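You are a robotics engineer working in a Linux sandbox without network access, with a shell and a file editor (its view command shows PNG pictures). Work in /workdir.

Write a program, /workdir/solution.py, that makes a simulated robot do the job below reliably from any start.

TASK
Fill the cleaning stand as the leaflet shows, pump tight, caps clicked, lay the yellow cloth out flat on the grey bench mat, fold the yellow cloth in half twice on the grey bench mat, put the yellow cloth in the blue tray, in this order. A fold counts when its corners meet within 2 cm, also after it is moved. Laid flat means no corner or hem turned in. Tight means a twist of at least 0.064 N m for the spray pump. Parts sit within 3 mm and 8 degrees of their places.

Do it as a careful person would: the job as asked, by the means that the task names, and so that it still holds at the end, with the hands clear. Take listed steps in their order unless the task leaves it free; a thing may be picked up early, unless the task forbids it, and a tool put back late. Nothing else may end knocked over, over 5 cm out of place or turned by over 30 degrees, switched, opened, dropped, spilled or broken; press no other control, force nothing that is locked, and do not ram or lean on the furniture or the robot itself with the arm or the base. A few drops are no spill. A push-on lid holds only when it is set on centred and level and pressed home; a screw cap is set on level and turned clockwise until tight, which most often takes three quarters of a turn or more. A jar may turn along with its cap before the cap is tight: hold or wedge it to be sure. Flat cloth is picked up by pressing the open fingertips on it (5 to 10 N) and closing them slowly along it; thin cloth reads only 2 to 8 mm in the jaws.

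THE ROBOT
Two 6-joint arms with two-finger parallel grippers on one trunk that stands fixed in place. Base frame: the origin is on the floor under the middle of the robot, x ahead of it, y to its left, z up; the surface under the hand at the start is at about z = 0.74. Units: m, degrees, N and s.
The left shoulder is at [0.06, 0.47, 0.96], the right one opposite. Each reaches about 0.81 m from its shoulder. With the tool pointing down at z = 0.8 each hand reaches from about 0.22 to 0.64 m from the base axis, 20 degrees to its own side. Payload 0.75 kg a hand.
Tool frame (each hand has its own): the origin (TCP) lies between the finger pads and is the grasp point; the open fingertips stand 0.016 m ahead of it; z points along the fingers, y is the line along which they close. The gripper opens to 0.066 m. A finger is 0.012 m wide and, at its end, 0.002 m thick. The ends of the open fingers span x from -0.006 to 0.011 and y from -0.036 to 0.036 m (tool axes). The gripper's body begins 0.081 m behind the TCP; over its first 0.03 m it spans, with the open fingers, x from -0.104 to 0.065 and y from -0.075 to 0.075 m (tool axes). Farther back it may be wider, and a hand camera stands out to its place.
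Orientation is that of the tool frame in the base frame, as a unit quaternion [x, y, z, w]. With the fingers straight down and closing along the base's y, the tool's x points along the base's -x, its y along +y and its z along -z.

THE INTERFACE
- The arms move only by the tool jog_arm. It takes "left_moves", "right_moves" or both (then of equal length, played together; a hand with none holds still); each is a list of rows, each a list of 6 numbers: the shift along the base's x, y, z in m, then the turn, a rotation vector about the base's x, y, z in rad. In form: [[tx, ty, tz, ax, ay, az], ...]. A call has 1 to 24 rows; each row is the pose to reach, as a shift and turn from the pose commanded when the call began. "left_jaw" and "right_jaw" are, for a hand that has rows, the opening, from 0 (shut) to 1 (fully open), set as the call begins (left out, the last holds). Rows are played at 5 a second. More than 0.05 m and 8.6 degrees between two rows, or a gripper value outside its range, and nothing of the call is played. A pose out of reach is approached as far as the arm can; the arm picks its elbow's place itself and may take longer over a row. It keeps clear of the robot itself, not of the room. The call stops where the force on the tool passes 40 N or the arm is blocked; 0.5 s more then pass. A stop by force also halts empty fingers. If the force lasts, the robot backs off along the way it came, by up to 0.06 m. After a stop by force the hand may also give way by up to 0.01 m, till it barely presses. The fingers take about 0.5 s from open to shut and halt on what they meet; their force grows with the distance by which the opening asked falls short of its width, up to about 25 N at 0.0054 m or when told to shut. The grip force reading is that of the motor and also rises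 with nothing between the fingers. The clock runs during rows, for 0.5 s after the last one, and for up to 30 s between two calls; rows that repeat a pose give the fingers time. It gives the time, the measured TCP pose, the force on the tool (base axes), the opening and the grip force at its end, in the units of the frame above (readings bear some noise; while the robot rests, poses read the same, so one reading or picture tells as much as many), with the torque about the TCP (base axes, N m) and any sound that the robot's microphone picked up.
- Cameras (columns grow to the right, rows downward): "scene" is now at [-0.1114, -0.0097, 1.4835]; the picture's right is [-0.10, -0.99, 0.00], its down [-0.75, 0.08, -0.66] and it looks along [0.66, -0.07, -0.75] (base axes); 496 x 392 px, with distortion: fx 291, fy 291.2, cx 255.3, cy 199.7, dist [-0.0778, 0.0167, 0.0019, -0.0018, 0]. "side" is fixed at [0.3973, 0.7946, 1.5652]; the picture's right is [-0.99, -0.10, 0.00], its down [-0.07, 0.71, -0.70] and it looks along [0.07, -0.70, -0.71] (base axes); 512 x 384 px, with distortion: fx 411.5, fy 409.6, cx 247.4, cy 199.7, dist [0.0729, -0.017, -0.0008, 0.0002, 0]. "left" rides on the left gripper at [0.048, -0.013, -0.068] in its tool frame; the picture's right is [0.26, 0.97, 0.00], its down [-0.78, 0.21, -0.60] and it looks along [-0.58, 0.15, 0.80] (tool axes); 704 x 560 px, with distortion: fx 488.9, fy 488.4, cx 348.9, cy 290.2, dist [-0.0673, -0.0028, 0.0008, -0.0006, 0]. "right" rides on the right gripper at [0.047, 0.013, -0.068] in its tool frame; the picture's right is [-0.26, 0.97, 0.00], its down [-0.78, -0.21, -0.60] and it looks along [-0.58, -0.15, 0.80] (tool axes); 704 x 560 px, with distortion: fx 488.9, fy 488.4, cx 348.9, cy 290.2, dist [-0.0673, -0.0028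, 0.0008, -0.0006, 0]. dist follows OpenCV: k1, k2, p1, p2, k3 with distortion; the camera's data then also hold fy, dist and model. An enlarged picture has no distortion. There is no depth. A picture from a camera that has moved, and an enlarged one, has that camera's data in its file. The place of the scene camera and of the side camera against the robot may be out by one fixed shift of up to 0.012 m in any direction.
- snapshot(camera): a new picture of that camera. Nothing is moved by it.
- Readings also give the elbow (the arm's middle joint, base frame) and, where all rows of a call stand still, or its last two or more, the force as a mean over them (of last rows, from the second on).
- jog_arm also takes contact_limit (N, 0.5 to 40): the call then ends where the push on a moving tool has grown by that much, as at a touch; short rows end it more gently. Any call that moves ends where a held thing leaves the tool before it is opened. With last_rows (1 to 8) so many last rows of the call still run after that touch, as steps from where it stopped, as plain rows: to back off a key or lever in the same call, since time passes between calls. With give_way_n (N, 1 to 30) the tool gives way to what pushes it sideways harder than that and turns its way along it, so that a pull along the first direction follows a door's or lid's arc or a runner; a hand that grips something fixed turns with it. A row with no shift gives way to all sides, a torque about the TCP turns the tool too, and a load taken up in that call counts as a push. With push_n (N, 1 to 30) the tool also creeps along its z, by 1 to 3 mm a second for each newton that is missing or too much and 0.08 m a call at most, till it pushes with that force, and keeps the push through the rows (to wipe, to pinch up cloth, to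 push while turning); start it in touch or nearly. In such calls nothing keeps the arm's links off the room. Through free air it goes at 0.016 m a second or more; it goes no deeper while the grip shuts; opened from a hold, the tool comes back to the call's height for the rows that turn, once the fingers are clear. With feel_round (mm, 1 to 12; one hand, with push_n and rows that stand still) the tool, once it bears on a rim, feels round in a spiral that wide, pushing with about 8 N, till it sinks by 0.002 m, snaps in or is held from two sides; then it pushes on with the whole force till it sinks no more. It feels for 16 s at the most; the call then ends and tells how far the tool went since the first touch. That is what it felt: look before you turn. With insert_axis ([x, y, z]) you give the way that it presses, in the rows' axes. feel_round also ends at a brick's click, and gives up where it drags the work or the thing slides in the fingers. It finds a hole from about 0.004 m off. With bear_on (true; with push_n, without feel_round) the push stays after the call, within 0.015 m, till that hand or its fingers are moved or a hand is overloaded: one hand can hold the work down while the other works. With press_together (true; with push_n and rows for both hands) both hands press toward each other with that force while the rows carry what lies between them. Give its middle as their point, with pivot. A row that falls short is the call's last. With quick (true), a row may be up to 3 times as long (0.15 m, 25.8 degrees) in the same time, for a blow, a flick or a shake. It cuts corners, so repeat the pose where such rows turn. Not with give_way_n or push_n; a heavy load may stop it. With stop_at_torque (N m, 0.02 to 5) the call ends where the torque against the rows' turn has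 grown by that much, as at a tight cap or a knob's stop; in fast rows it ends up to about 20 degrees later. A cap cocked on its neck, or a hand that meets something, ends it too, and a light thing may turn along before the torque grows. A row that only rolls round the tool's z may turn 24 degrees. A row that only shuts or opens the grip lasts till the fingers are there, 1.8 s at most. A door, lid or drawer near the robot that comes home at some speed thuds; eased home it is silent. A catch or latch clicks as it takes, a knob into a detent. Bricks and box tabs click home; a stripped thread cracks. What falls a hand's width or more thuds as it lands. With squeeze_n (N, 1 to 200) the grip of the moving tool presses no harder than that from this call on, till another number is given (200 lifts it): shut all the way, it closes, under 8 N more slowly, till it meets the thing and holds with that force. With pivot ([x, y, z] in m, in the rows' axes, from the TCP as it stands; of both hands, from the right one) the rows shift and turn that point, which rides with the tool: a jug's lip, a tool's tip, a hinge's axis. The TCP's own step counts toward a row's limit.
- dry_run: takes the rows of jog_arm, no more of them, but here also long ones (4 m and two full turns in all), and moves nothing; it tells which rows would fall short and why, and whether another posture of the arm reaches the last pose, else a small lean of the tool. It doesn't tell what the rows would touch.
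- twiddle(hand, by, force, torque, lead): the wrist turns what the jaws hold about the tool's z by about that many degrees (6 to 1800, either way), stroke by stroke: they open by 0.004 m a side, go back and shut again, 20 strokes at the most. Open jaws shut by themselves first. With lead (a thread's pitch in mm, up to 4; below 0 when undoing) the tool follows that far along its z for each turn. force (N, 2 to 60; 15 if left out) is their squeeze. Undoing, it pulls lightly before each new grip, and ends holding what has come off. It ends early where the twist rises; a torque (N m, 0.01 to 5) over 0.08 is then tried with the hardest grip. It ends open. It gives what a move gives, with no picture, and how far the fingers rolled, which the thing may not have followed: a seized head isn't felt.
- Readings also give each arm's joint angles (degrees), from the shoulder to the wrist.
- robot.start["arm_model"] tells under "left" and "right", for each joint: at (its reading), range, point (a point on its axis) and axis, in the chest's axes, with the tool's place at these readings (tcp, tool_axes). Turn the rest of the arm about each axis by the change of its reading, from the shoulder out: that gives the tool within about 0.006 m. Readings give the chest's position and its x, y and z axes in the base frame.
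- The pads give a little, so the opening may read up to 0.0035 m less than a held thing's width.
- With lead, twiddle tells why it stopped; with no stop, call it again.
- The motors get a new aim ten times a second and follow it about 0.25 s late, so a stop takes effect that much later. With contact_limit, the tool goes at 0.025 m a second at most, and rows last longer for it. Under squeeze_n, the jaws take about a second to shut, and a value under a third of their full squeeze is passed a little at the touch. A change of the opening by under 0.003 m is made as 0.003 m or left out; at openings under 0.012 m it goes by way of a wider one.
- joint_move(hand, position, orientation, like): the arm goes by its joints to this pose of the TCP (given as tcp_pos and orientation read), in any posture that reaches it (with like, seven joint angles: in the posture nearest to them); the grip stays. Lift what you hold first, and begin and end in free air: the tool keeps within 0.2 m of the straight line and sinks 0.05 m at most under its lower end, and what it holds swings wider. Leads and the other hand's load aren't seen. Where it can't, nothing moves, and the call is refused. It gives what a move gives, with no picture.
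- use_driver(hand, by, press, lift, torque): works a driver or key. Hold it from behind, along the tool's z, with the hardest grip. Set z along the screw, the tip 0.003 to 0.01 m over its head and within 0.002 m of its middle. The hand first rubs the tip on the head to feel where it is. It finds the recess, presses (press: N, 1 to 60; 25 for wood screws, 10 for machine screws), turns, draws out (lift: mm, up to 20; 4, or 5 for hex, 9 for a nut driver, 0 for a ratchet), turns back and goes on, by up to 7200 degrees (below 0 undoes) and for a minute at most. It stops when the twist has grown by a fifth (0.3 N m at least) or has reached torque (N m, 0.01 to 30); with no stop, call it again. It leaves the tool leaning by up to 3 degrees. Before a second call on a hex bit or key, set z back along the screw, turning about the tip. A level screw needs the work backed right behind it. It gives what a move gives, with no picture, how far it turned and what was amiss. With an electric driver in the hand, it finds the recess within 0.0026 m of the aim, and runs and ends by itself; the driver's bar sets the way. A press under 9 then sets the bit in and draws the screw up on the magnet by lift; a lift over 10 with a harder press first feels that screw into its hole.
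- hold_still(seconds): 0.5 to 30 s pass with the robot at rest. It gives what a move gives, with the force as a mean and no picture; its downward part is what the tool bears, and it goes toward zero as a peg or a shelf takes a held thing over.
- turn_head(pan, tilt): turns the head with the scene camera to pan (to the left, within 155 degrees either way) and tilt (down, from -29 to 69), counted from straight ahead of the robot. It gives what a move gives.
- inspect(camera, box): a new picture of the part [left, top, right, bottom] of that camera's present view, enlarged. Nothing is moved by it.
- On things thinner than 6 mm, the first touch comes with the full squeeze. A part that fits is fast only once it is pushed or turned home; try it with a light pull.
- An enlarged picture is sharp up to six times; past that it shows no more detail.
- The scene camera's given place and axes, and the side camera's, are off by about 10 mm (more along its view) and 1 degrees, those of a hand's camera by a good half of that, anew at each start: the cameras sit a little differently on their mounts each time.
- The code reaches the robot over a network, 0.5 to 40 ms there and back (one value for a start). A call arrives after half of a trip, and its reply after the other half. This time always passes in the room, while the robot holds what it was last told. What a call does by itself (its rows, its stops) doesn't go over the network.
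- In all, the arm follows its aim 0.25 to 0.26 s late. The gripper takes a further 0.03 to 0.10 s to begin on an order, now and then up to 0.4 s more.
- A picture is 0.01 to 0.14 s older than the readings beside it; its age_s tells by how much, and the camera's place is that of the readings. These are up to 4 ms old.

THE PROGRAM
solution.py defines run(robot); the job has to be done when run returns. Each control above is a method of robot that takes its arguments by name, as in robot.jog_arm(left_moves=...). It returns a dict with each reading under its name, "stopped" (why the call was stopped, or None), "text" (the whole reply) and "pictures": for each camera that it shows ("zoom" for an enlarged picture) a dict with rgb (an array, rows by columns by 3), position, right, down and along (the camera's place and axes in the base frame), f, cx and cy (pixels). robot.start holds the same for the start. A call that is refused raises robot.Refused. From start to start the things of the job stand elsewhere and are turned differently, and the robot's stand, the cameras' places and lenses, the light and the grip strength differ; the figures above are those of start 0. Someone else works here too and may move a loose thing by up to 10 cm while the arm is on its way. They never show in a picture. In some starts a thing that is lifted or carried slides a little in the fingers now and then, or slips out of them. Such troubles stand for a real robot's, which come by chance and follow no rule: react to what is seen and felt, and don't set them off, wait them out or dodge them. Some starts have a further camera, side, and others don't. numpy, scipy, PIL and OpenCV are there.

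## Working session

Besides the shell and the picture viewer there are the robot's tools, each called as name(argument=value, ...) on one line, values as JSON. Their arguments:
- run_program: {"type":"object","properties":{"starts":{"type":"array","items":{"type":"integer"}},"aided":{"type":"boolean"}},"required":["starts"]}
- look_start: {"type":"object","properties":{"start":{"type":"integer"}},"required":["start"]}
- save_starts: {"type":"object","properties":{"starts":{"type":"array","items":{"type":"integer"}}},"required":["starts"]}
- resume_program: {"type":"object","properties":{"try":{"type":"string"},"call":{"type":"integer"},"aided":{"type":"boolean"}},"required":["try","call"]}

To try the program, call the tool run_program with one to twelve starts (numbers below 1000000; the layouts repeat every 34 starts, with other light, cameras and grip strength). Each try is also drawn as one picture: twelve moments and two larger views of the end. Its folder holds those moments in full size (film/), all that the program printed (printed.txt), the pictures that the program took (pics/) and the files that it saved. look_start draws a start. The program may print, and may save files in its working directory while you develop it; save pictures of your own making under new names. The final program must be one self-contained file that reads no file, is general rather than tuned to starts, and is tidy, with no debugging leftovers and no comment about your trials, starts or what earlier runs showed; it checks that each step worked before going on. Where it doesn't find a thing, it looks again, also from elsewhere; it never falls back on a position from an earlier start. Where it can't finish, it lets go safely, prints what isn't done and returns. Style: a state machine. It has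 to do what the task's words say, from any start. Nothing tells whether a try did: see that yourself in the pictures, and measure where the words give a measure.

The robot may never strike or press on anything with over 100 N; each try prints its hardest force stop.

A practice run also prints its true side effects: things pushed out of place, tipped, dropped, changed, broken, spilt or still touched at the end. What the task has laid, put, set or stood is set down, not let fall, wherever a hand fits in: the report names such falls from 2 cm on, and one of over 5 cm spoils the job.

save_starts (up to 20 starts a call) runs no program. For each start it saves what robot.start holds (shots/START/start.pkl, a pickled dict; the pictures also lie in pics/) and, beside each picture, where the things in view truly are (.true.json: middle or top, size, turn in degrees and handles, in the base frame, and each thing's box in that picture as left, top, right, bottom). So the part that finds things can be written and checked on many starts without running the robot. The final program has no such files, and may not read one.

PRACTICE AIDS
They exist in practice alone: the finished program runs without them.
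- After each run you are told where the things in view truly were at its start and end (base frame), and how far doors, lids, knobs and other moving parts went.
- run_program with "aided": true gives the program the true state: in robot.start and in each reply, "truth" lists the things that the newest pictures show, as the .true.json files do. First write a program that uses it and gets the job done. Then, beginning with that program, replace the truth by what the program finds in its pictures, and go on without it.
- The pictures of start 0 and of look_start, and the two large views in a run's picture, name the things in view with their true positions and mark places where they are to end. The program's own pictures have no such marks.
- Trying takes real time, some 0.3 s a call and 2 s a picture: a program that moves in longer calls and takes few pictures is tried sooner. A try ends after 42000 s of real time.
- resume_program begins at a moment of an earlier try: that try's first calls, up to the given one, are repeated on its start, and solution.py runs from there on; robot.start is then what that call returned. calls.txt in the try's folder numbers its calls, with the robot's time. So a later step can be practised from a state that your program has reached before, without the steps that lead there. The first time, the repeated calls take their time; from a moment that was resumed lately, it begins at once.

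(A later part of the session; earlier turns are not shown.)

```bash
cd /workdir; cat parts/p75_stand.py dev/e4.py dev/e_common.py dev/harness.py dev/mk.py dev/build.py dev/dv.py
```

```text
# ---------------------------------------------------------------- filling the stand

def seat_of(name, base):
    return base.pose * Pose(np.r_[HOLES.get(name, (0, 0))[:2], MOUNTS[name][1]] * MM, np.eye(3))


def entry_of(name):
    return (MOUNTS[name][2] - MOUNTS[name][1]) * MM


def wobble(shift, rise, tilt):
    return twists(np.diag([shift, shift, rise]), np.eye(3)[:2] * tilt)


class Fitter:
    """Picks the parts up and mounts them."""

    def __init__(self, bench):
        self.bench, self.cell, self.planner = bench, bench.cell, Planner(bench)
        self.hand, self.load = "left", None

    @property
    def arm(self):
        return self.cell.arms[self.hand]

    def travel(self, goal, width=None):
        arm, jaws = self.arm, None if width is None else {self.hand: width}
        legs = self.planner.route(self.hand, arm.pose, goal, max(arm.width, width or 0), self.load)
        arm.trim = np.zeros(6)
        self.cell.follow({self.hand: [pose for leg in legs for pose in leg + leg[-1:]][:-1]}, jaws)

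    def park(self):
        if length(self.arm.pose.p - PARKED[self.hand].p) > 0.03:
            self.travel(PARKED[self.hand])

    def use(self, hand):
        if hand != self.hand:
            self.park()
            self.hand = hand

    def plan(self, name):
        """The next transfer of a part, and whether it leads to the part's seat."""
        start, end = self.bench.things[name].pose, seat_of(name, self.bench.things[MOUNTS[name][0]])
        end = Pose(end.p, np.eye(3))
        direct = self.planner.transfer(name, start, end, entry_of(name))
        if direct and direct.cost < 90:
            return direct, True
        relay = self.planner.relay(name, start, end, entry_of(name))
        if not direct and not relay:
            raise Trouble(f"no grip on the {name} is within reach")
        return (relay, False) if relay and (not direct or relay.cost < direct.cost) else (direct, True)

    def hover_over(self, grip, stance):
        """Go near a part with open fingers, and look whether and exactly where it is there."""
        name, tool = grip.name, stance.tool
        thing = self.bench.things[name]
        before = thing.pose
        self.travel(tool * HOVER, grip.opening(stance.gap))
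        views = [self.cell.view(self.hand)]
        found = Thing(thing.shape, before)
        others = self.bench.others(name)
        if name in self.bench.mounted:
            edges = fit_edges(found, views, wobble(1.5 * MM, 1.5 * MM, 2 * DEG), others)
        else:
            edges = home_in(found, views, others)
        colour = colour_share(name, found, views, others)
        note("  hover", name, edges, colour, before.offset_to(found.pose)[:3] * 1e3)
        if edges < 0.3 or (colour is not None and colour < 0.25):
            if name not in self.bench.mounted:
                del self.bench.things[name]
            raise Trouble(f"the {name} is not where it was")
        thing.pose = found.pose
        if is_lying(thing):
            return found.pose * before.inverse() * tool
        return tool.shifted(found.point(grip.height) - before.world(UP * grip.height))

    def close_on(self, grip, tool):
        """Bring the open fingers round a part and shut them on it."""
        cell, opening = self.cell, self.arm.width
        cell.follow({self.hand: straight(self.hand, self.arm.pose, tool.toward(tool * HOVER, 0.25), 0.025)
                     + straight(self.hand, tool.toward(tool * HOVER, 0.25), tool, 0.008)})
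        note("  at", self.arm.pose.offset_to(tool)[:3] * 1e3)
        cell.settle(self.hand, tool, grip.pad, 1.2 * MM)
        note("  settled", self.arm.pose.offset_to(tool)[:3] * 1e3)
        cell.stay(self.hand, 2, 0, squeeze_n=grip.part.squeeze)
        note("  width", self.arm.width * 1e3, grip.width * 1e3)
        if not 0.65 * grip.width < self.arm.width < grip.width + 0.004:
            self.let_go(opening)
            raise Trouble(f"the fingers did not close on the {grip.name}")

    def pick(self, transfer):
        grip = transfer.grip
        self.use(transfer.hand)
        self.close_on(grip, self.hover_over(grip, transfer.pick))
        part = self.bench.things.pop(grip.name)
        axis = self.arm.pose.R.T @ part.pose.R[:, 2] * [1, 0, 1]
        middle = self.arm.pose.local(part.point(grip.height)) * [1, 0, 1]
        grip.held = Pose(middle - unit(axis) * grip.height, turn_between(grip.held.R[:, 2], axis) @ grip.held.R)
        self.load = grip
        self.cell.move(self.hand, self.arm.pose.shifted(UP * 0.03), 0.012)
        self.check_hold()

    def check_hold(self):
        grip = self.load
        if self.arm.width < grip.width * 0.4:
            self.load = None
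            raise Trouble(f"the {grip.name} has slipped out of the fingers")

    def let_go(self, width):
        """Open the fingers and draw them back."""
        self.cell.stay(self.hand, 1, width, squeeze_n=200)
        self.load = None
        clear = self.arm.pose * HOVER
        self.cell.follow({self.hand: straight(self.hand, self.arm.pose, self.arm.pose.toward(clear, 0.3), 0.01)
                          + straight(self.hand, self.arm.pose.toward(clear, 0.3), clear, 0.025)})
        if not self.arm.anchored:
            self.cell.anchor(self.hand, clear)

    def tool_for(self, place):
        """The tool pose, turned as little as may be, that holds the load's axis on that of the place."""
        held, tool = self.load.held, self.arm.pose
        R = turn_between(tool.R @ held.R[:, 2], place.R[:, 2]) @ tool.R
        return Pose(place.p - R @ held.p, R)

    def refit_load(self, views, others):
        """Find how the part sits in the fingers now."""
        grip, held, tool = self.load, self.load.held, self.arm.pose
        thing, pivot = Thing(grip.part.shape, tool * held), tool.R @ held.R[:, 2] * grip.height
        x, y, z = tool.R.T
        freedom = twists([x * 1.5 * MM, y * 0.5 * MM, z * 1.5 * MM], [y * 2.5 * DEG, x * 0.7 * DEG, z * 0.7 * DEG], pivot)
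        edges = fit_edges(thing, views, freedom, others)
        if edges < 0.55:
            other = Thing(thing.shape, tool * held)
            for step in (2.0, 1.0):
                steps = np.arange(-6, 7)[:, None] * step
                take_best(other, views, grid_of(twists(steps * x * MM), twists(steps * z * MM),
                                                twists(turns=steps * y * 2 * DEG, about=pivot)), others, step * MM)
            edges, thing = max((edges, thing), (fit_edges(other, views, freedom, others) - 0.03, other), key=lambda pair: pair[0])
        note("  in hand", edges, (tool.inverse() * thing.pose).p * 1e3 - held.p * 1e3,
             angle_between(thing.pose.R[:, 2], tool.R @ held.R[:, 2]) / DEG)
        grip.held = tool.inverse() * thing.pose

    def sight_seat(self, name):
        """Look at the held part and its seat together; returns the seat as the hand's camera has it."""
        bench, base_name = self.bench, MOUNTS[name][0]
        base = bench.things[base_name]
        rim = seat_of(name, base).p + UP * entry_of(name)
        views = [self.cell.view(self.hand), self.cell.view("scene", rim + UP * 0.02, 0.07)]
        others = bench.others(base_name) + [Thing(PARTS[name].shape, self.arm.pose * self.load.held)]
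        if base_name != "stand":
            note("  base", fit_edges(base, views, wobble(0.7 * MM, 0.5 * MM, 1 * DEG), others))
        near = Thing(base.shape, base.pose)
        e1 = fit_edges(near, views[:1], twists(np.diag([1.5, 1.5, 0.5]) * MM), others)
        far = Thing(base.shape, near.pose)
        e2 = fit_edges(far, views[1:], twists(views[1].pose.R.T[:2] * 2 * MM), others)
        note("  sight", e1, e2, (near.pose.p - base.pose.p) * 1e3, (far.pose.p - near.pose.p) * 1e3)
        views[1].pose = views[1].pose.shifted(near.pose.p - far.pose.p)
        self.refit_load(views, bench.others())
        return seat_of(name, near)

    def inspect_mount(self, name, seat):
        """Fit the part where it should sit; returns how far it is off, upward and sideways, or None."""
        views = [self.cell.view(self.hand), self.cell.view("scene", seat.p + UP * 0.04, 0.07)]
        thing, others = Thing(PARTS[name].shape, seat), self.bench.others(name)
        take_best(thing, views, twists(np.outer(np.arange(-6, entry_of(name) / MM + 3) * MM, seat.R[:, 2])), others)
        edges = fit_edges(thing, views, wobble(1 * MM, 1.5 * MM, 2.5 * DEG), others)
        colour = colour_share(name, thing, views, others)
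        note("  mounted", name, edges, colour, (thing.pose.p - seat.p) * 1e3, angle_between(thing.pose.R[:, 2], UP) / DEG)
        return thing, edges


exec(open('/workdir/dev/e_common.py').read())
def mount(c,b,F,name):
    while True:
        t0=time.process_time(); tr,direct=F.plan(name)
        note('PLAN',name,tr.hand,direct,'cost %.0f'%tr.cost,'tilt',[round(angle_between(p.R[:,2],-UP)/DEG) for p in (tr.pick.tool,tr.place.tool)],'q',inverse(tr.hand,tr.pick.tool)/DEG,inverse(tr.hand,tr.place.tool)/DEG,'%.1fs'%(time.process_time()-t0))
        mid=tr.place.tool*tr.grip.held; F.pick(tr); h=F.hand
        if direct: break
        F.travel(tr.place.tool.shifted(UP*0.025)); F.check_hold(); F.refit_load([c.view(h)],b.others())
        goal=F.tool_for(mid)
        c.move(h,goal.shifted(-UP*0.003),0.007); rep(c,h,'  down',goal)
        b.things[name]=Thing(PARTS[name].shape,mid); F.let_go(tr.grip.opening(0.012))
        note('  relay',home_in(b.things[name],[c.view(h)],b.others(name)),tru(name))
    F.travel(tr.place.tool.shifted(UP*(entry_of(name)+0.025))); F.check_hold()
    seat=F.sight_seat(name); goal=F.tool_for(Pose(seat.p,np.eye(3))); foot=F.load.held.p
    over=goal.shifted(UP*(entry_of(name)+0.005))
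    c.move(h,over,0.008); rep(c,h,'  over',over); c.settle(h,over,foot); note('  foot err',(F.arm.pose.world(foot)-over.world(foot))*1e3)
    if name=='spray pump':
        over=goal.shifted(UP*0.016); c.move(h,over,0.012); collar=F.load.held.world(UP*0.06); c.settle(h,over,collar); note('  collar err',(F.arm.pose.world(collar)-over.world(collar))*1e3)
    cap='cap' in name
    if S%2:
        c.stay(h,2,push_n=22 if cap else 5,feel_round=3,insert_axis=[0,0,-1])
    else:
        if name!='spray pump':
            mid=goal.shifted(UP*max(entry_of(name)-0.007,0.0)); c.move(h,mid,0.004); rep(c,h,'  mid',mid)
        c.move(h,goal.shifted(-UP*(0.010 if cap else 0.002)),0.005)
    rep(c,h,'  in',goal)
    F.let_go(tr.grip.opening(0.009))
    th,e=F.inspect_mount(name,seat); b.things[name]=th; b.mounted.add(name); note('  TRUTH',tru(name),tru(MOUNTS[name][0])); save(b)
def screw(c,b,F):
    name='spray pump'; F.use('left'); th=b.things[name]; base=b.things['spray bottle']
    for lean in (0,5,10,15):
        g=Grip(name,lean*DEG,0.0645,0.011); g.held.p[0]-=0.002; g.pad[0]-=0.002; st=F.planner.stance('left',g,Pose(th.point(0.0645)-UP*0.0645,np.eye(3)),(0.014,),0,base='spray bottle'); tool=st.tool
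        if tool: break
    note('SCREW lean',lean,inverse('left',tool)/DEG)
    tool=F.hover_over(g,st); F.close_on(g,tool)
    for k in range(2):
        r=c.call('twiddle',hand='left',by=360,force=15,torque=[0.07,0.1,0.15][S%3],lead=2); c.lose_anchor('left'); rep(c,'left','  tw',tool)
        c.view('scene',base.point(0.06),0.07); note('  TRUTH',tru(name),tru('spray bottle'))
    F.let_go(0.036); th,e=F.inspect_mount(name,seat_of(name,base)); b.things[name]=th; save(b)
def exp(robot):
    c,b=begin(robot); F=Fitter(b)
    for name in MOUNTS:
        for attempt in range(2):
            try:
                mount(c,b,F,name)
                if name=='spray pump': screw(c,b,F)
                break
            except Trouble as t:
                note('TROUBLE',t)
                if F.load: F.let_go(0.06)
                if not F.arm.anchored: c.anchor(F.hand,F.arm.pose.shifted(UP*0.03))
                F.park(); b.refresh()
                if name in b.mounted or name not in b.things: break
    F.park()
import os
S=int(os.getcwd().split('start')[-1])
def rep(c,h,tag='',goal=None):
    a=c.arms[h]; m=(goal or a.pose).offset_to(a.pose)
    note(tag,'p',a.pose.p*1e3,'err',m[:3]*1e3,m[3:]/DEG,'lag',(a.aim-a.q)/DEG,'F',TAP.last.get(h+'_contact_force'),'T',TAP.last.get(h+'_wrist_torque'),'w',a.width)
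def begin(robot):
    c=Cell(robot); b=Bench(c)
    for h in HANDS: c.anchor(h,PARKED[h])
    b.survey(); v=c.calibration.values
    note('cal',v[:6]/DEG,v[6:9]/MM,v[12:18]/DEG,v[18:21]/MM,v[24:27]/MM,v[27:]/DEG)
    pickle.dump(v,open('cal.pkl','wb')); save(b)
    for n,t in b.things.items():
        if n in robot.truth and n in PARTS: note('found',n,(t.point(t.shape.height/2)-robot.truth[n]['centre'])*1e3)
    note('missing',set(PARTS)-set(b.things))
    return c,b
def save(b):
    os.makedirs('state',exist_ok=True)
    pickle.dump(dict(things={n:(t.pose.p,t.pose.R) for n,t in b.things.items()},mounted=b.mounted,mat=b.mat,heap=b.heap,cal=b.cell.calibration.values),open('state/%04d.pkl'%TAP.n,'wb'))
def shape_of(n): return PARTS[n].shape if n in PARTS else FIXTURES[n][0] if n in FIXTURES else POST if n=='post' else LEAFLET
def restore(b,f):
    d=pickle.load(open(f,'rb')); b.things={n:Thing(shape_of(n),Pose(*v)) for n,v in d['things'].items()}; b.mounted=d['mounted']; b.mat=d['mat']; b.heap=d['heap']
    if b.cell: b.cell.calibration.values[:]=d['cal']
def tru(n):
    t=TAP.truth.get(n); return t and (t['centre'],t['tilt'],t['yaw'],t['foot_top_z'])
"""Dev wrapper: logs calls and notes; used as solution.py's helper."""
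import pickle,time,re,os,sys,traceback
import numpy as np
np.set_printoptions(precision=2,suppress=True,linewidth=220)
class Tap:
    def __init__(s,robot):
        s.r=robot; s.Refused=robot.Refused; s.start=robot.start; s.n=0; s.t=0; s.f=open('log.pkl','wb'); s.txt=open('notes.txt','w'); s.truth={}; s.t0=time.time(); s.npic=0; s.tag=''
        s.keep('start',{},robot.start)
    def keep(s,name,k,r):
        for t in r.get('truth',[]): s.truth[t['name']]=t
        s.t=r.get('t',s.t); s.last=r
        e={a:b for a,b in r.items() if a!='pictures'}; e['pics']={c:{a:b for a,b in p.items() if a!='rgb'} for c,p in r['pictures'].items()}; e['n']=s.n; e['args']=k
        if name!='start':
            import cv2
            for c,p in r['pictures'].items():
                os.makedirs('img',exist_ok=True); cv2.imwrite('img/%04d.png'%s.n,p['rgb'][...,::-1],[cv2.IMWRITE_PNG_COMPRESSION,1])
        pickle.dump((name,e),s.f); s.f.flush()
        extra=[l for l in r.get('text','').split('\n') if not re.match(r"(t:|left[_ ]|right[_ ]|chest |head pan|taken|[\d.]+ times|truth)",l) and l.strip()]
        if name!='start' and (extra or r.get('stopped')): s.note('  <',name,r.get('stopped') or '','|',' / '.join(extra)[:300])
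    def __getattr__(s,name):
        def f(**k):
            try: r=getattr(s.r,name)(**k)
            except s.Refused as e: s.note('  < REFUSED',name,e); raise
            s.n+=1; s.keep(name,k,r); return r
        return f
    def note(s,*w): print('[%d %.0fs]'%(s.n,s.t),*w,file=s.txt,flush=True)
    def end(s): s.note('END wall %.0f cpu %.0f'%(time.time()-s.t0,time.process_time()))
def read_log(run):
    f=open(run+'/log.pkl','rb'); L=[]
    while True:
        try: L.append(pickle.load(f))
        except Exception: return L
"""mk.py exp.py -> solution.py = parts + experiment (which defines exp(robot))"""
import sys,build
src=build.source().replace('def run(robot)','def run_job(robot)')
src+='\n\nimport sys,traceback,pickle,time\nsys.path.insert(0,"/workdir/dev")\nfrom harness import Tap\ncv2.setNumThreads(1)\n'+open(sys.argv[1]).read()+'''
def run(robot):
    global note,TAP
    TAP=Tap(robot); note=TAP.note
    try: exp(TAP)
    except Exception: note(traceback.format_exc())
    TAP.end()
'''
open('/workdir/solution.py','w').write(src); compile(src,'solution.py','exec')
import glob,sys
def source(): return ''.join(open(f).read() for f in sorted(glob.glob('/workdir/parts/p*.py'))).rstrip()+'\n'
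def load():
    import types
    m=types.ModuleType('sol'); sys.modules['sol']=m
    open('/workdir/out/sol_src.py','w').write(source())
    exec(compile(source(),'/workdir/out/sol_src.py','exec'),m.__dict__); return m
"""offline helpers: views from a run's log"""
import build,pickle,cv2,numpy as np
from harness import read_log
from mont import mont
sol=build.load(); globals().update({k:v for k,v in sol.__dict__.items() if not k.startswith('__')})
class Run:
    def __init__(s,name,cal=None):
        s.dir='/workdir/runs/'+name; s.L=read_log(s.dir); s.cal=Calibration(); s.cal.values=pickle.load(open(cal or s.dir+'/cal.pkl','rb'))
        s.q=[]; q={}; s.T=[]; T={}; s.w=[]; w={}
        for n,e in s.L:
            for h in HANDS:
                if h+'_tcp_pos' in e: q[h]=read_joints(h,e); w[h]=e[h+'_grip_width']
            for t in e.get('truth',[]): T[t['name']]=t
            s.q.append(dict(q)); s.T.append(dict(T)); s.w.append(dict(w))
    def tool(s,n,h): return forward(h,s.q[n][h]+s.cal.offsets(h))
    def view(s,n):
        e=s.L[n][1]; cam=e['args']['camera']; p=dict(list(e['pics'].values())[0]); p['rgb']=np.ascontiguousarray(cv2.imread(s.dir+'/img/%04d.png'%n)[...,::-1])
        bs=given_pose(p) if cam=='scene' else s.q[n][cam]; return View(p,cam,bs,s.cal.camera_pose(cam,bs))
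    def shots(s): return [n for n,(name,e) in enumerate(s.L) if name in('snapshot','inspect')]
def draw(im,v,pts,col=(0,0,255),closed=False,k=1):
    cv2.polylines(im,[np.rint(((v.project(np.asarray(pts))+0.5)*k-0.5)*16).astype(np.int32)],closed,col,1,cv2.LINE_AA,4)
def bgr(v,k=1,g=1):
    im=np.ascontiguousarray((255*(v.rgb[...,::-1]/255)**g).astype(np.uint8)); return im if k==1 else cv2.resize(im,None,fx=k,fy=k,interpolation=cv2.INTER_CUBIC)
def masked(R,n):
    v=R.view(n); P=[]
    for h in HANDS:
        p=arm_pieces(h,R.q[n][h]+R.cal.offsets(h),R.w[n][h]); P+=p[:6] if h==v.camera else p
    hide_pieces(v,P); return v
def dots(im,v,th,col=(0,0,255),k=1,others=()):
    for p in (v.project(th.edges(v,others)[0])+0.5)*k-0.5: cv2.circle(im,tuple(np.rint(p*16).astype(int)),10,col,-1,cv2.LINE_AA,4)

def shape_of(n): return PARTS[n].shape if n in PARTS else FIXTURES[n][0] if n in FIXTURES else POST if n=='post' else LEAFLET
def restored(f):
    b=Bench(None); d=pickle.load(open(f,'rb')); b.things={n:Thing(shape_of(n),Pose(*v)) for n,v in d['things'].items()}; b.mounted=d['mounted']; b.mat=d['mat']; b.heap=d['heap']; return b
```

```bash
cd /workdir; cat parts/p50_shapes.py parts/p60_see.py
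```

```text
# ---------------------------------------------------------------- shapes and their edges

def ring(centre, radius, spacing):
    """Points and tangents of a level circle."""
    a = np.linspace(0, 2 * np.pi, max(14, int(2 * np.pi * radius / spacing)), endpoint=False)
    out = np.c_[np.cos(a), np.sin(a), 0 * a]
    return centre + radius * out, np.cross(UP, out)


def line(start, end, spacing):
    count = max(1, int(round(length(end - start) / spacing)))
    return start + np.outer((np.arange(count) + 0.5) / count, end - start), np.tile(unit(end - start), (count, 1))


def joined(curves):
    return tuple(np.concatenate(part) for part in zip(*curves))


class Turned:
    """A round thing, given in mm as (radius, height) from foot to top, with circles marked on it."""

    def __init__(self, profile, marks=(), spacing=2.0):
        profile = np.array(profile, float) * MM
        self.profile = np.r_[[[0, profile[0, 1]]], profile, [[0, profile[-1, 1]]]]
        self.marks = np.reshape(marks, (-1, 2)) * MM
        self.spacing = spacing * MM
        self.radius, self.height = profile.max(0)
        steps = unit(np.diff(self.profile, axis=0))
        self.normals = np.c_[steps[:, 1], -steps[:, 0]]

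    def radius_at(self, z):
        r, heights = self.profile[1:-1].T
        return np.interp(z, heights + 1e-7 * np.arange(len(r)), r, left=-1, right=-1)

    def skin(self):
        heights = np.linspace(1e-4, self.height - 1e-4, int(self.height / 0.012) + 2)
        return np.concatenate([ring(UP * z, self.radius_at(z), 1)[0] for z in heights])

    def distance(self, points):
        """Roughly how far points, in the thing's own axes, lie outside it."""
        r, z = np.hypot(points[..., 0], points[..., 1]), points[..., 2]
        rough = np.hypot(np.maximum(r - self.radius, 0), z - np.clip(z, 0, self.height))
        near = rough < 0.025
        if near.any():
            flat, start, step = np.c_[r[near], z[near]][:, None], self.profile[:-1], np.diff(self.profile, axis=0)
            share = np.clip(((flat - start) * step).sum(-1) / (step * step).sum(-1), 0, 1)
            outside = np.where(r[near] < self.radius_at(z[near]), -1, 1)
            rough[near] = length(flat - start - share[..., None] * step).min(-1) * outside
        return rough

    def hides(self, points, eye):
        """Which points lie behind the thing as seen from the eye."""
        rays = unit(eye - points)
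        middle = np.einsum("ij,ij->i", [0, 0, self.height / 2] - points, rays)
        steps = np.linspace(-1, 1, 60) * np.hypot(self.height / 2, self.radius) + middle[:, None]
        probe = points[:, None] + rays[:, None] * np.maximum(steps, 0.001)[..., None]
        return (np.hypot(probe[..., 0], probe[..., 1]) < self.radius_at(probe[..., 2]) - 0.25 * MM).any(1)

    def edges(self, eye):
        """Points and tangents of the outline and the creases that show from the eye."""
        curves, reach = [], np.hypot(eye[0], eye[1])

        def facing(points, k):
            return np.einsum("ij,ij->i", unit(points * [1, 1, 0]) * self.normals[k, 0] + UP * self.normals[k, 1],
                             eye - points) > 0

        for k, ((r0, z0), (r1, z1), (out, up)) in enumerate(zip(self.profile, self.profile[1:], self.normals)):
            if abs(out * r0 - up * (eye[2] - z0)) < out * reach:
                side = np.arccos((out * r0 - up * (eye[2] - z0)) / (out * reach))
                for way in (heading(bearing(eye) + side), heading(bearing(eye) - side)):
                    curves.append(line(way * r0 + UP * z0, way * r1 + UP * z1, self.spacing))
            if k:
                points, tangents = ring(UP * z0, r0, self.spacing)
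                below, above = facing(points, k - 1), facing(points, k)
                shown = below | above if self.normals[k - 1] @ self.normals[k] < 0.5 else below ^ above
                curves.append((points[shown], tangents[shown]))
        points, tangents = joined(curves + [ring(UP * z, r, self.spacing) for r, z in self.marks])
        shown = ~self.hides(points, eye)
        return points[shown], tangents[shown]


class Slab:
    """A box with rounded upright corners that stands on its origin, with chamfered holes in its top; in mm."""

    CHAMFER = 1.0 * MM

    def __init__(self, size, corner, holes=(), spacing=3.0):
        self.size, self.corner, self.spacing = np.array(size, float) * MM, corner * MM, spacing * MM
        self.holes = np.reshape(holes, (-1, 3)) * MM
        self.radius, self.height = length(self.size[:2]) / 2, self.size[2]

    def distance(self, points):
        beyond = np.abs(points - UP * self.height / 2) - self.size / 2
        return length(np.maximum(beyond, 0)) + np.minimum(beyond.max(-1), 0)

    def hides(self, points, eye):
        rays = eye - points + 1e-9
        ends = (np.array([-1, 1])[:, None, None] * (self.size / 2 - MM) + UP * self.height / 2 - points) / rays
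        return np.maximum(ends.min(0).max(1), 0) < np.minimum(ends.max(0).min(1), 1)

    def edges(self, eye):
        curves = []
        for x, y, radius in self.holes:
            points, tangents = ring([x, y, self.height - self.CHAMFER], radius, self.spacing / 2)
            lip = (np.cross(tangents, UP) + UP) * self.CHAMFER
            behind_lip = np.einsum("ij,ij->i", eye - points, np.cross(tangents, lip)) > 0
            curves.append((points + lip * behind_lip[:, None], tangents))
        for k in range(4):
            out, along = heading(k * np.pi / 2), heading((k + 1) * np.pi / 2)
            middle, half = out * self.size / 2, along * (self.size / 2 - self.corner)
            for z in (self.height, 0) if (eye - middle) @ out > 0 else (self.height,):
                curves.append(line(middle - half + UP * z, middle + half + UP * z, self.spacing))
        return joined(curves)


class Thing:
    """A shape at a pose."""

    def __init__(self, shape, pose):
        self.shape, self.pose = shape, pose

    def point(self, height):
        return self.pose.world(UP * height)

    def distance(self, points):
        return self.shape.distance(self.pose.local(points))

    def edges(self, view, others=()):
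        """The points of its edges that this view shows, and the edges' normals in the picture."""
        points, tangents = self.shape.edges(self.pose.local(view.pose.p))
        points, tangents = self.pose.world(points), tangents @ self.pose.R.T
        pixels = view.project(points)
        shown = view.shows(pixels, 4)
        shown[shown] = ~self.covered(points[shown], view, others)
        along = unit(view.project(points + tangents * 0.1 * MM) - pixels)
        return points[shown], along[shown, ::-1] * [1, -1]

    def covered(self, points, view, others):
        """Which of these points of it the other things hide."""
        covered = np.zeros(len(points), bool)
        for other in others:
            if other is not self and len(points) and other.in_line_with(self, view.pose.p):
                covered |= other.shape.hides(other.pose.local(points), other.pose.local(view.pose.p))
        return covered

    def in_line_with(self, other, eye):
        spans = [(thing.point(thing.shape.height / 2) - eye, np.hypot(thing.shape.radius, thing.shape.height / 2))
                 for thing in (self, other)]
        return angle_between(spans[0][0], spans[1][0]) < sum(size / length(way) for way, size in spans)


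def gradients(view, blur):
    """The picture's slopes along its columns and rows, in units of its own grain."""
    if ("slopes", blur) not in view.cache:
        tone = cv2.GaussianBlur(np.sqrt(view.rgb.astype(np.float32) + 12), (0, 0), blur)
        slopes = [cv2.Sobel(tone, cv2.CV_32F, *order, ksize=1) for order in ((1, 0), (0, 1))]
        grain = 2.5 * np.median(length(slopes[0][::5, ::5])) + 0.25 / blur
        view.cache["slopes", blur] = [(slope / grain) for slope in slopes]
    return view.cache["slopes", blur]


def edge_strength(view, pixels, normals, blur):
    """How clearly an edge with the given normal runs through each pixel; pixels are (points, tries, 2)."""
    dx, dy = (sample(slope, pixels) for slope in gradients(view, blur))
    nx, ny = normals[:, 0, None, None], normals[:, 1, None, None]
    return np.maximum(length(dx * nx + dy * ny) - 0.7 * length(dx * ny - dy * nx), 0)


def twists(shifts=(), turns=(), about=np.zeros(3)):
    """The ways a thing may have moved, each of one standard error; about is taken from its origin."""
    return np.array([np.r_[shift, 0, 0, 0] for shift in shifts] + [np.r_[np.cross(about, w), w] for w in turns])


def twisted(pose, twist):
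    return Pose(pose.p + twist[:3], turn(twist[3:]) @ pose.R)


def take_best(thing, views, tries, others=(), coarse=1.0 * MM):
    """Give the thing that one of these twists at which its edges show best; returns how well they do."""
    total, count = np.zeros(len(tries)), 8
    for view in views:
        points, normals = thing.edges(view, others)
        if len(points) > 5:
            points, normals = (part[::1 + len(points) // 130] for part in (points, normals))
            blur = 1.0 if coarse < 1.6 * view.pixel_size(thing.pose.p) else 2.5
            turns = Rotation.from_rotvec(tries[:, 3:]).as_matrix()
            moved = np.einsum("tij,nj->nti", turns, points - thing.pose.p) + thing.pose.p + tries[:, :3]
            total += np.tanh(edge_strength(view, view.project(moved), normals, blur) / 2).sum(0)
            count += len(points)
    thing.pose = twisted(thing.pose, tries[total.argmax()])
    return total.max() / count


def fit_edges(thing, views, freedom, others=(), reaches=(3, 1.8, 1.2, 0.9)):
    """Move the thing within its freedom till its edges lie on those in the views.

    Returns the share of its edges that the views bear out.
    """
    start, amounts = thing.pose, np.zeros(len(freedom))
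    for reach in np.array(reaches) * MM:
        rows, misses, weights, borne = [np.zeros((0, len(freedom)))], [[]], [[]], 0
        for view in views:
            points, normals = thing.edges(view, others)
            if len(points) < 6:
                continue
            size, pixels = view.pixel_size(points.mean(0)), view.project(points)
            steps = np.linspace(-1, 1, 21) * max(reach / size, 2.5)
            strength = edge_strength(view, pixels[:, None] + steps[:, None] * normals[:, None], normals, 1.0)
            left, here, right = strength[:, :-2], strength[:, 1:-1], strength[:, 2:]
            peaks = np.where((here >= left) & (here >= right), here, 0)
            pick = np.arange(len(points)), (np.sqrt(peaks) * (1 - 0.6 * (steps[1:-1] / steps[-1]) ** 2)).argmax(1)
            shift = 0.5 * (right - left)[pick] / np.maximum((2 * here - left - right)[pick], 1e-6)
            found = (steps[1:-1][pick[1]] + np.clip(shift, -0.5, 0.5) * (steps[1] - steps[0])) * size
            moves = freedom[:, None, :3] + np.cross(freedom[:, None, 3:], points - thing.pose.p)
            rows.append(np.einsum("knc,nc->nk", view.project(points + moves * 1e-3) - pixels, normals) * size / 1e-3)
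            misses.append(found)
            weights.append(np.tanh(peaks[pick] / 2) ** 2 / (0.4 * MM + 1.5 * size) ** 2)
            borne += np.sum((peaks[pick] > 0.8) & (np.abs(found) < 0.45 * MM + 0.7 * size))
        rows, misses, weights = np.concatenate(rows), np.concatenate(misses), np.concatenate(weights)
        step = np.zeros(len(freedom))
        for _ in range(5):
            weighted = rows.T * weights / (1 + ((misses - rows @ step) / (reach / 3)) ** 2)
            step = np.linalg.solve(weighted @ rows + np.eye(len(freedom)), weighted @ misses - amounts)
        amounts += step
        thing.pose = twisted(start, amounts @ freedom)
    return borne / (len(misses) + 8)


def grid_of(*axes):
    """All sums of one twist from each list."""
    return np.array([sum(choice) for choice in itertools.product(*axes)])


def level_search(reach, step):
    steps = np.arange(-reach, reach + step / 2, step)[:, None]
    return grid_of(steps * np.eye(6)[0], steps * np.eye(6)[1])


# ---------------------------------------------------------------- finding things

HUES = {"blue": (-0.47, 0.36, 0.13), "navy": (-0.25, 0.21, 0.1), "green": (-0.57, -0.42, 0.18),
        "orange": (0.74, -1.05, 0.25), "red": (0.9, -0.25, 0.22), "wood": (0.25, -0.31, 0.1),
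        "yellow": (0.16, -1.0, 0.3)}
CELL = 0.004
CELLS = np.stack(np.meshgrid(np.arange(0.14, 0.76, CELL), np.arange(-0.68, 0.68, CELL), [TABLE], indexing="ij"), -1)[:, :, 0]
MID_BENCH = CELLS[35:120:2, 80:260:2].reshape(-1, 3)


def cell_values(grid, points):
    """The values that a map of the bench's cells has under these points."""
    index = np.clip(np.rint((points[..., :2] - CELLS[0, 0, :2]) / CELL).astype(int), 0, np.array(grid.shape) - 1)
    return grid[index[..., 0], index[..., 1]]


def ramp(values, low, high):
    return np.clip((values - low) / (high - low), 0, 1)


def tones(view):
    """Redness, blueness and brightness of each pixel, as logarithms against the grey mat."""
    if "tones" not in view.cache:
        rgb = cv2.GaussianBlur(view.rgb.astype(np.float32), (0, 0), 0.8)
        pixels = view.project(MID_BENCH)
        seen = view.pick(rgb, pixels[view.shows(pixels)])
        seen = seen[(seen.mean(1) > 70) & (np.ptp(seen, axis=1) < 0.22 * seen.mean(1))]
        mat = np.median(seen, 0) if len(seen) > 20 else np.full(3, 128, np.float32)
        red, green, blue = cv2.split(np.log(rgb / mat + 0.04))
        view.cache["tones"] = np.dstack([red - green, blue - green, np.maximum(np.maximum(red, green), blue)])
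    return view.cache["tones"]


def likeness(tone, colour):
    """How well, from 0 to 1, these tones match that colour."""
    redness, blueness, bright = np.moveaxis(tone, -1, 0)
    if colour in HUES:
        red, blue, spread = HUES[colour]
        off = ((redness - red) ** 2 + (blueness - blue) ** 2) / (2 * spread ** 2)
        return np.exp(-off ** 2) * ramp(bright, -1.5, -1.1)
    tint = np.hypot(redness, blueness)
    if colour == "dark":
        return ramp(bright, -0.35, -0.7) * ramp(tint, 0.5, 0.3)
    brightness = {"white": ramp(bright, 0.08, 0.3), "grey": ramp(bright, -0.7, -0.4),
                  "dim": ramp(bright, 0, -0.2) * ramp(bright, -1.0, -0.7)}
    return brightness[colour] * ramp(tint, 0.2, 0.1)


def votes(views, cells, z, radius, colour):
    """For each of the cells, the share of the views that see that colour at that height over it."""
    total, count = np.zeros(cells.shape[:2]), np.full(cells.shape[:2], 0.1 + 0.02 * len(views))
    for view in views:
        points = cells + UP * z * MM
        if radius:
            points = points + unit((view.pose.p - cells) * [1, 1, 0]) * radius * MM
        pixels = view.project(points)
        shown = view.shows(pixels, 2)
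        total[shown] += likeness(view.pick(tones(view), pixels[shown]), colour)
        count += shown
    return (total / count).astype(np.float32)


def likely_poses(rest, views, allowed, count):
    """The allowed places where a resting thing's colours show best, as (score, pose)."""
    border = int(max(np.hypot(*spot[:2]) for spot in rest.spots + rest.blanks) * MM / CELL) + 2
    window = tuple(slice(max(0, along.min() - border), along.max() + border) for along in np.nonzero(allowed))
    cells, allowed = CELLS[window], allowed[window]
    maps = {kind: votes(views, cells, *kind) for kind in {spot[2:] for spot in rest.spots}}

    def mean_of(spots, yaw):
        shifts = [rot_z(yaw) @ [x, y, 0] * MM / CELL for x, y, *_ in spots]
        return np.mean([cv2.warpAffine(maps[spot[2:]], np.float32([[1, 0, -shift[1]], [0, 1, -shift[0]]]),
                                       allowed.shape[::-1]) for spot, shift in zip(spots, shifts)], 0)

    groups = [[spot for spot in rest.spots if spot[4] == colour] for colour in {spot[4] for spot in rest.spots}]
    scores = np.array([np.prod([mean_of(group, yaw) for group in groups], 0) ** (1 / len(groups))
                       - mean_of(rest.blanks, yaw) for yaw in rest.yaws])
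    best = cv2.GaussianBlur(scores.max(0), (0, 0), 0.8) * allowed
    peaks = np.argwhere((best == ndimage.maximum_filter(best, 7)) & (best > 0.08))
    peaks = peaks[np.argsort(-best[tuple(peaks.T)])[:count]]
    return [(best[i, j], Pose(cells[i, j], rot_z(rest.yaws[scores[:, i, j].argmax()])) * rest.pose) for i, j in peaks]


def colour_share(name, thing, views, others=()):
    """How well a part's bands of colour show where it is supposed to be; None if they are out of sight."""
    found = []
    for view in views:
        for radius, z, colour in PARTS[name].bands:
            centre, axis = thing.point(z * MM), thing.pose.R[:, 2]
            point = (centre + unit(np.cross(axis, np.cross(view.pose.p - centre, axis))) * radius * MM)[None]
            if view.shows(view.project(point), 3)[0] and not thing.covered(point, view, others)[0]:
                found.append(likeness(view.pick(tones(view), view.project(point)), colour)[0])
    return np.mean(found) if found else None


def table_freedom(thing, shift):
    """How a thing that rests on the table may be off its supposed pose."""
    axis = thing.pose.R[:, 2]
    shifts = np.diag([shift, shift, 1.0 * MM])
    if is_lying(thing):
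        return twists(shifts, [UP * 8 * DEG, np.cross(UP, axis) * 2 * DEG], axis * thing.shape.height * 0.6)
    if isinstance(thing.shape, Slab):
        return twists(shifts, [UP * 3 * DEG])
    return twists(shifts, np.eye(3)[:2] * 0.3 * DEG)


def home_in(thing, views, others=(), reach=6 * MM):
    """Fit a resting thing that is known to about that reach; returns the share of its edges that show."""
    take_best(thing, views, level_search(reach, max(1.0 * MM, reach / 7)), others, reach / 3)
    if isinstance(thing.shape, Slab) or is_lying(thing):
        step = min(1.5 * DEG, 1.2 * MM / thing.shape.radius)
        take_best(thing, views, grid_of(yaw_search(thing, 7 * step, step), level_search(2 * MM, 1 * MM)), others)
    return fit_edges(thing, views, table_freedom(thing, 3 * MM), others)


def is_lying(thing):
    return abs(thing.pose.R[2, 2]) < 0.7


def yaw_search(thing, reach, step):
    return twists(turns=np.outer(np.arange(-reach, reach + step / 2, step), UP),
                  about=thing.pose.R[:, 2] * thing.shape.height * 0.7)


def best_heading(thing, pivot, views, others):
    """The lying thing, turned about the pivot to where its edges show best."""
    choices = [Thing(thing.shape, Pose(pivot, rot_z(yaw)) * thing.pose.shifted(-pivot)) for yaw in np.arange(0, 360, 20) * DEG]
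    return max(choices, key=lambda choice: take_best(
        choice, views, grid_of(yaw_search(choice, 10 * DEG, 2.5 * DEG), level_search(3 * MM, 1.5 * MM)), others))


def sharpest(views, point, count):
    """The views that show the point, the sharpest first."""
    showing = [view for view in views if view.shows(view.project(point[None]), 10)[0]]
    return sorted(showing, key=lambda view: view.pixel_size(point))[:count]


def search(shape, rest, views, allowed, others=(), count=3):
    """The best match for a resting thing on the allowed cells, as (colour score, share of edges, thing)."""
    found = []
    for score, pose in likely_poses(rest, views, allowed, count):
        if not found or score > 0.5 * found[0][0]:
            thing = Thing(shape, pose)
            near = sharpest(views, thing.point(shape.height / 2), 5)
            if is_lying(thing):
                thing = best_heading(thing, (pose * rest.pose.inverse()).p, near[:4], others)
            found.append((score, home_in(thing, near, others, 14 * MM if isinstance(shape, Slab) else 6 * MM), thing))
    return max(found, key=lambda match: match[0] * match[1], default=(0, 0, None))


def find_mat(views):
    """The cells of the grey mat, with what stands on it."""
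    grey = (votes(views, CELLS, 0, 0, "grey") > 0.5).astype(np.uint8)
    _, labels, stats, _ = cv2.connectedComponentsWithStats(cv2.morphologyEx(grey, cv2.MORPH_OPEN, np.ones((5, 5))))
    if len(stats) < 2:
        raise Trouble("the grey mat is not in sight")
    cells = np.argwhere(labels == 1 + stats[1:, cv2.CC_STAT_AREA].argmax())
    near = cells[cells[:, 0] < cells[:, 0].min() + 0.25 / CELL]
    mat = np.zeros(grey.shape, bool)
    mat[int(np.percentile(near[:, 0], 0.6)):, near[:, 1].min():int(np.percentile(near[:, 1], 99.8)) + 1] = True
    return mat


def find_leaflet(landmarks, stand, mat, view):
    """The leaflet behind the stand: on the plane of most landmarks there, where the view shows print."""
    points = landmarks[(landmarks[:, 2] > TABLE + 0.03) & (length((landmarks - stand)[:, :2]) < 0.4)] - stand

    def support(plane):
        return np.sum(np.abs(points @ heading(plane[0]) - points[:, 2] * np.tan(LEAFLET_LEAN) - plane[1]) < 0.003)

    yaw, depth = max(itertools.product(np.arange(-30, 31) * DEG, np.arange(0.03, 0.26, 0.003)), key=support)
    R = rot_z(yaw) @ rot_y(LEAFLET_LEAN - np.pi / 2)
    middle = stand + heading(yaw) * depth + R @ (LEAFLET.size * [0.5, 0, -1])
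    sides = np.arange(-0.5, 0.35, 0.003)
    sheet = middle + sides[:, None, None] * R[:, 1] + np.arange(-0.1, 0.08, 0.003)[:, None] * R[:, 0]
    busy = np.tanh(sample(length(np.concatenate(gradients(view, 1.0), 2)), view.project(sheet)) / 3).mean(1)
    busy[sheet[:, 0, 1] > CELLS[mat][:, 1].max() + 0.02] = 0
    side = sides[ndimage.uniform_filter1d(busy, int(LEAFLET.size[1] / 0.003), mode="constant").argmax()]
    leaflet = Thing(LEAFLET, Pose(middle + side * R[:, 1], R))
    take_best(leaflet, [view], twists(np.outer(np.arange(-0.04, 0.02, 0.002), R[:, 1])))
    return leaflet
```

```bash
cd /workdir/dev; python3 mk.py e4.py && wc /workdir/solution.py; ls /workdir/runs
```

```text
 1832 10577 89089 /workdir/solution.py
003_start0
004_start0
005_start1
005_start2
005_start7
006_start0
007_start0
007_start18
007_start21
007_start4
007_start7
008_start13
008_start15
008_start17
008_start18
008_start19
008_start25
008_start27
008_start9
```

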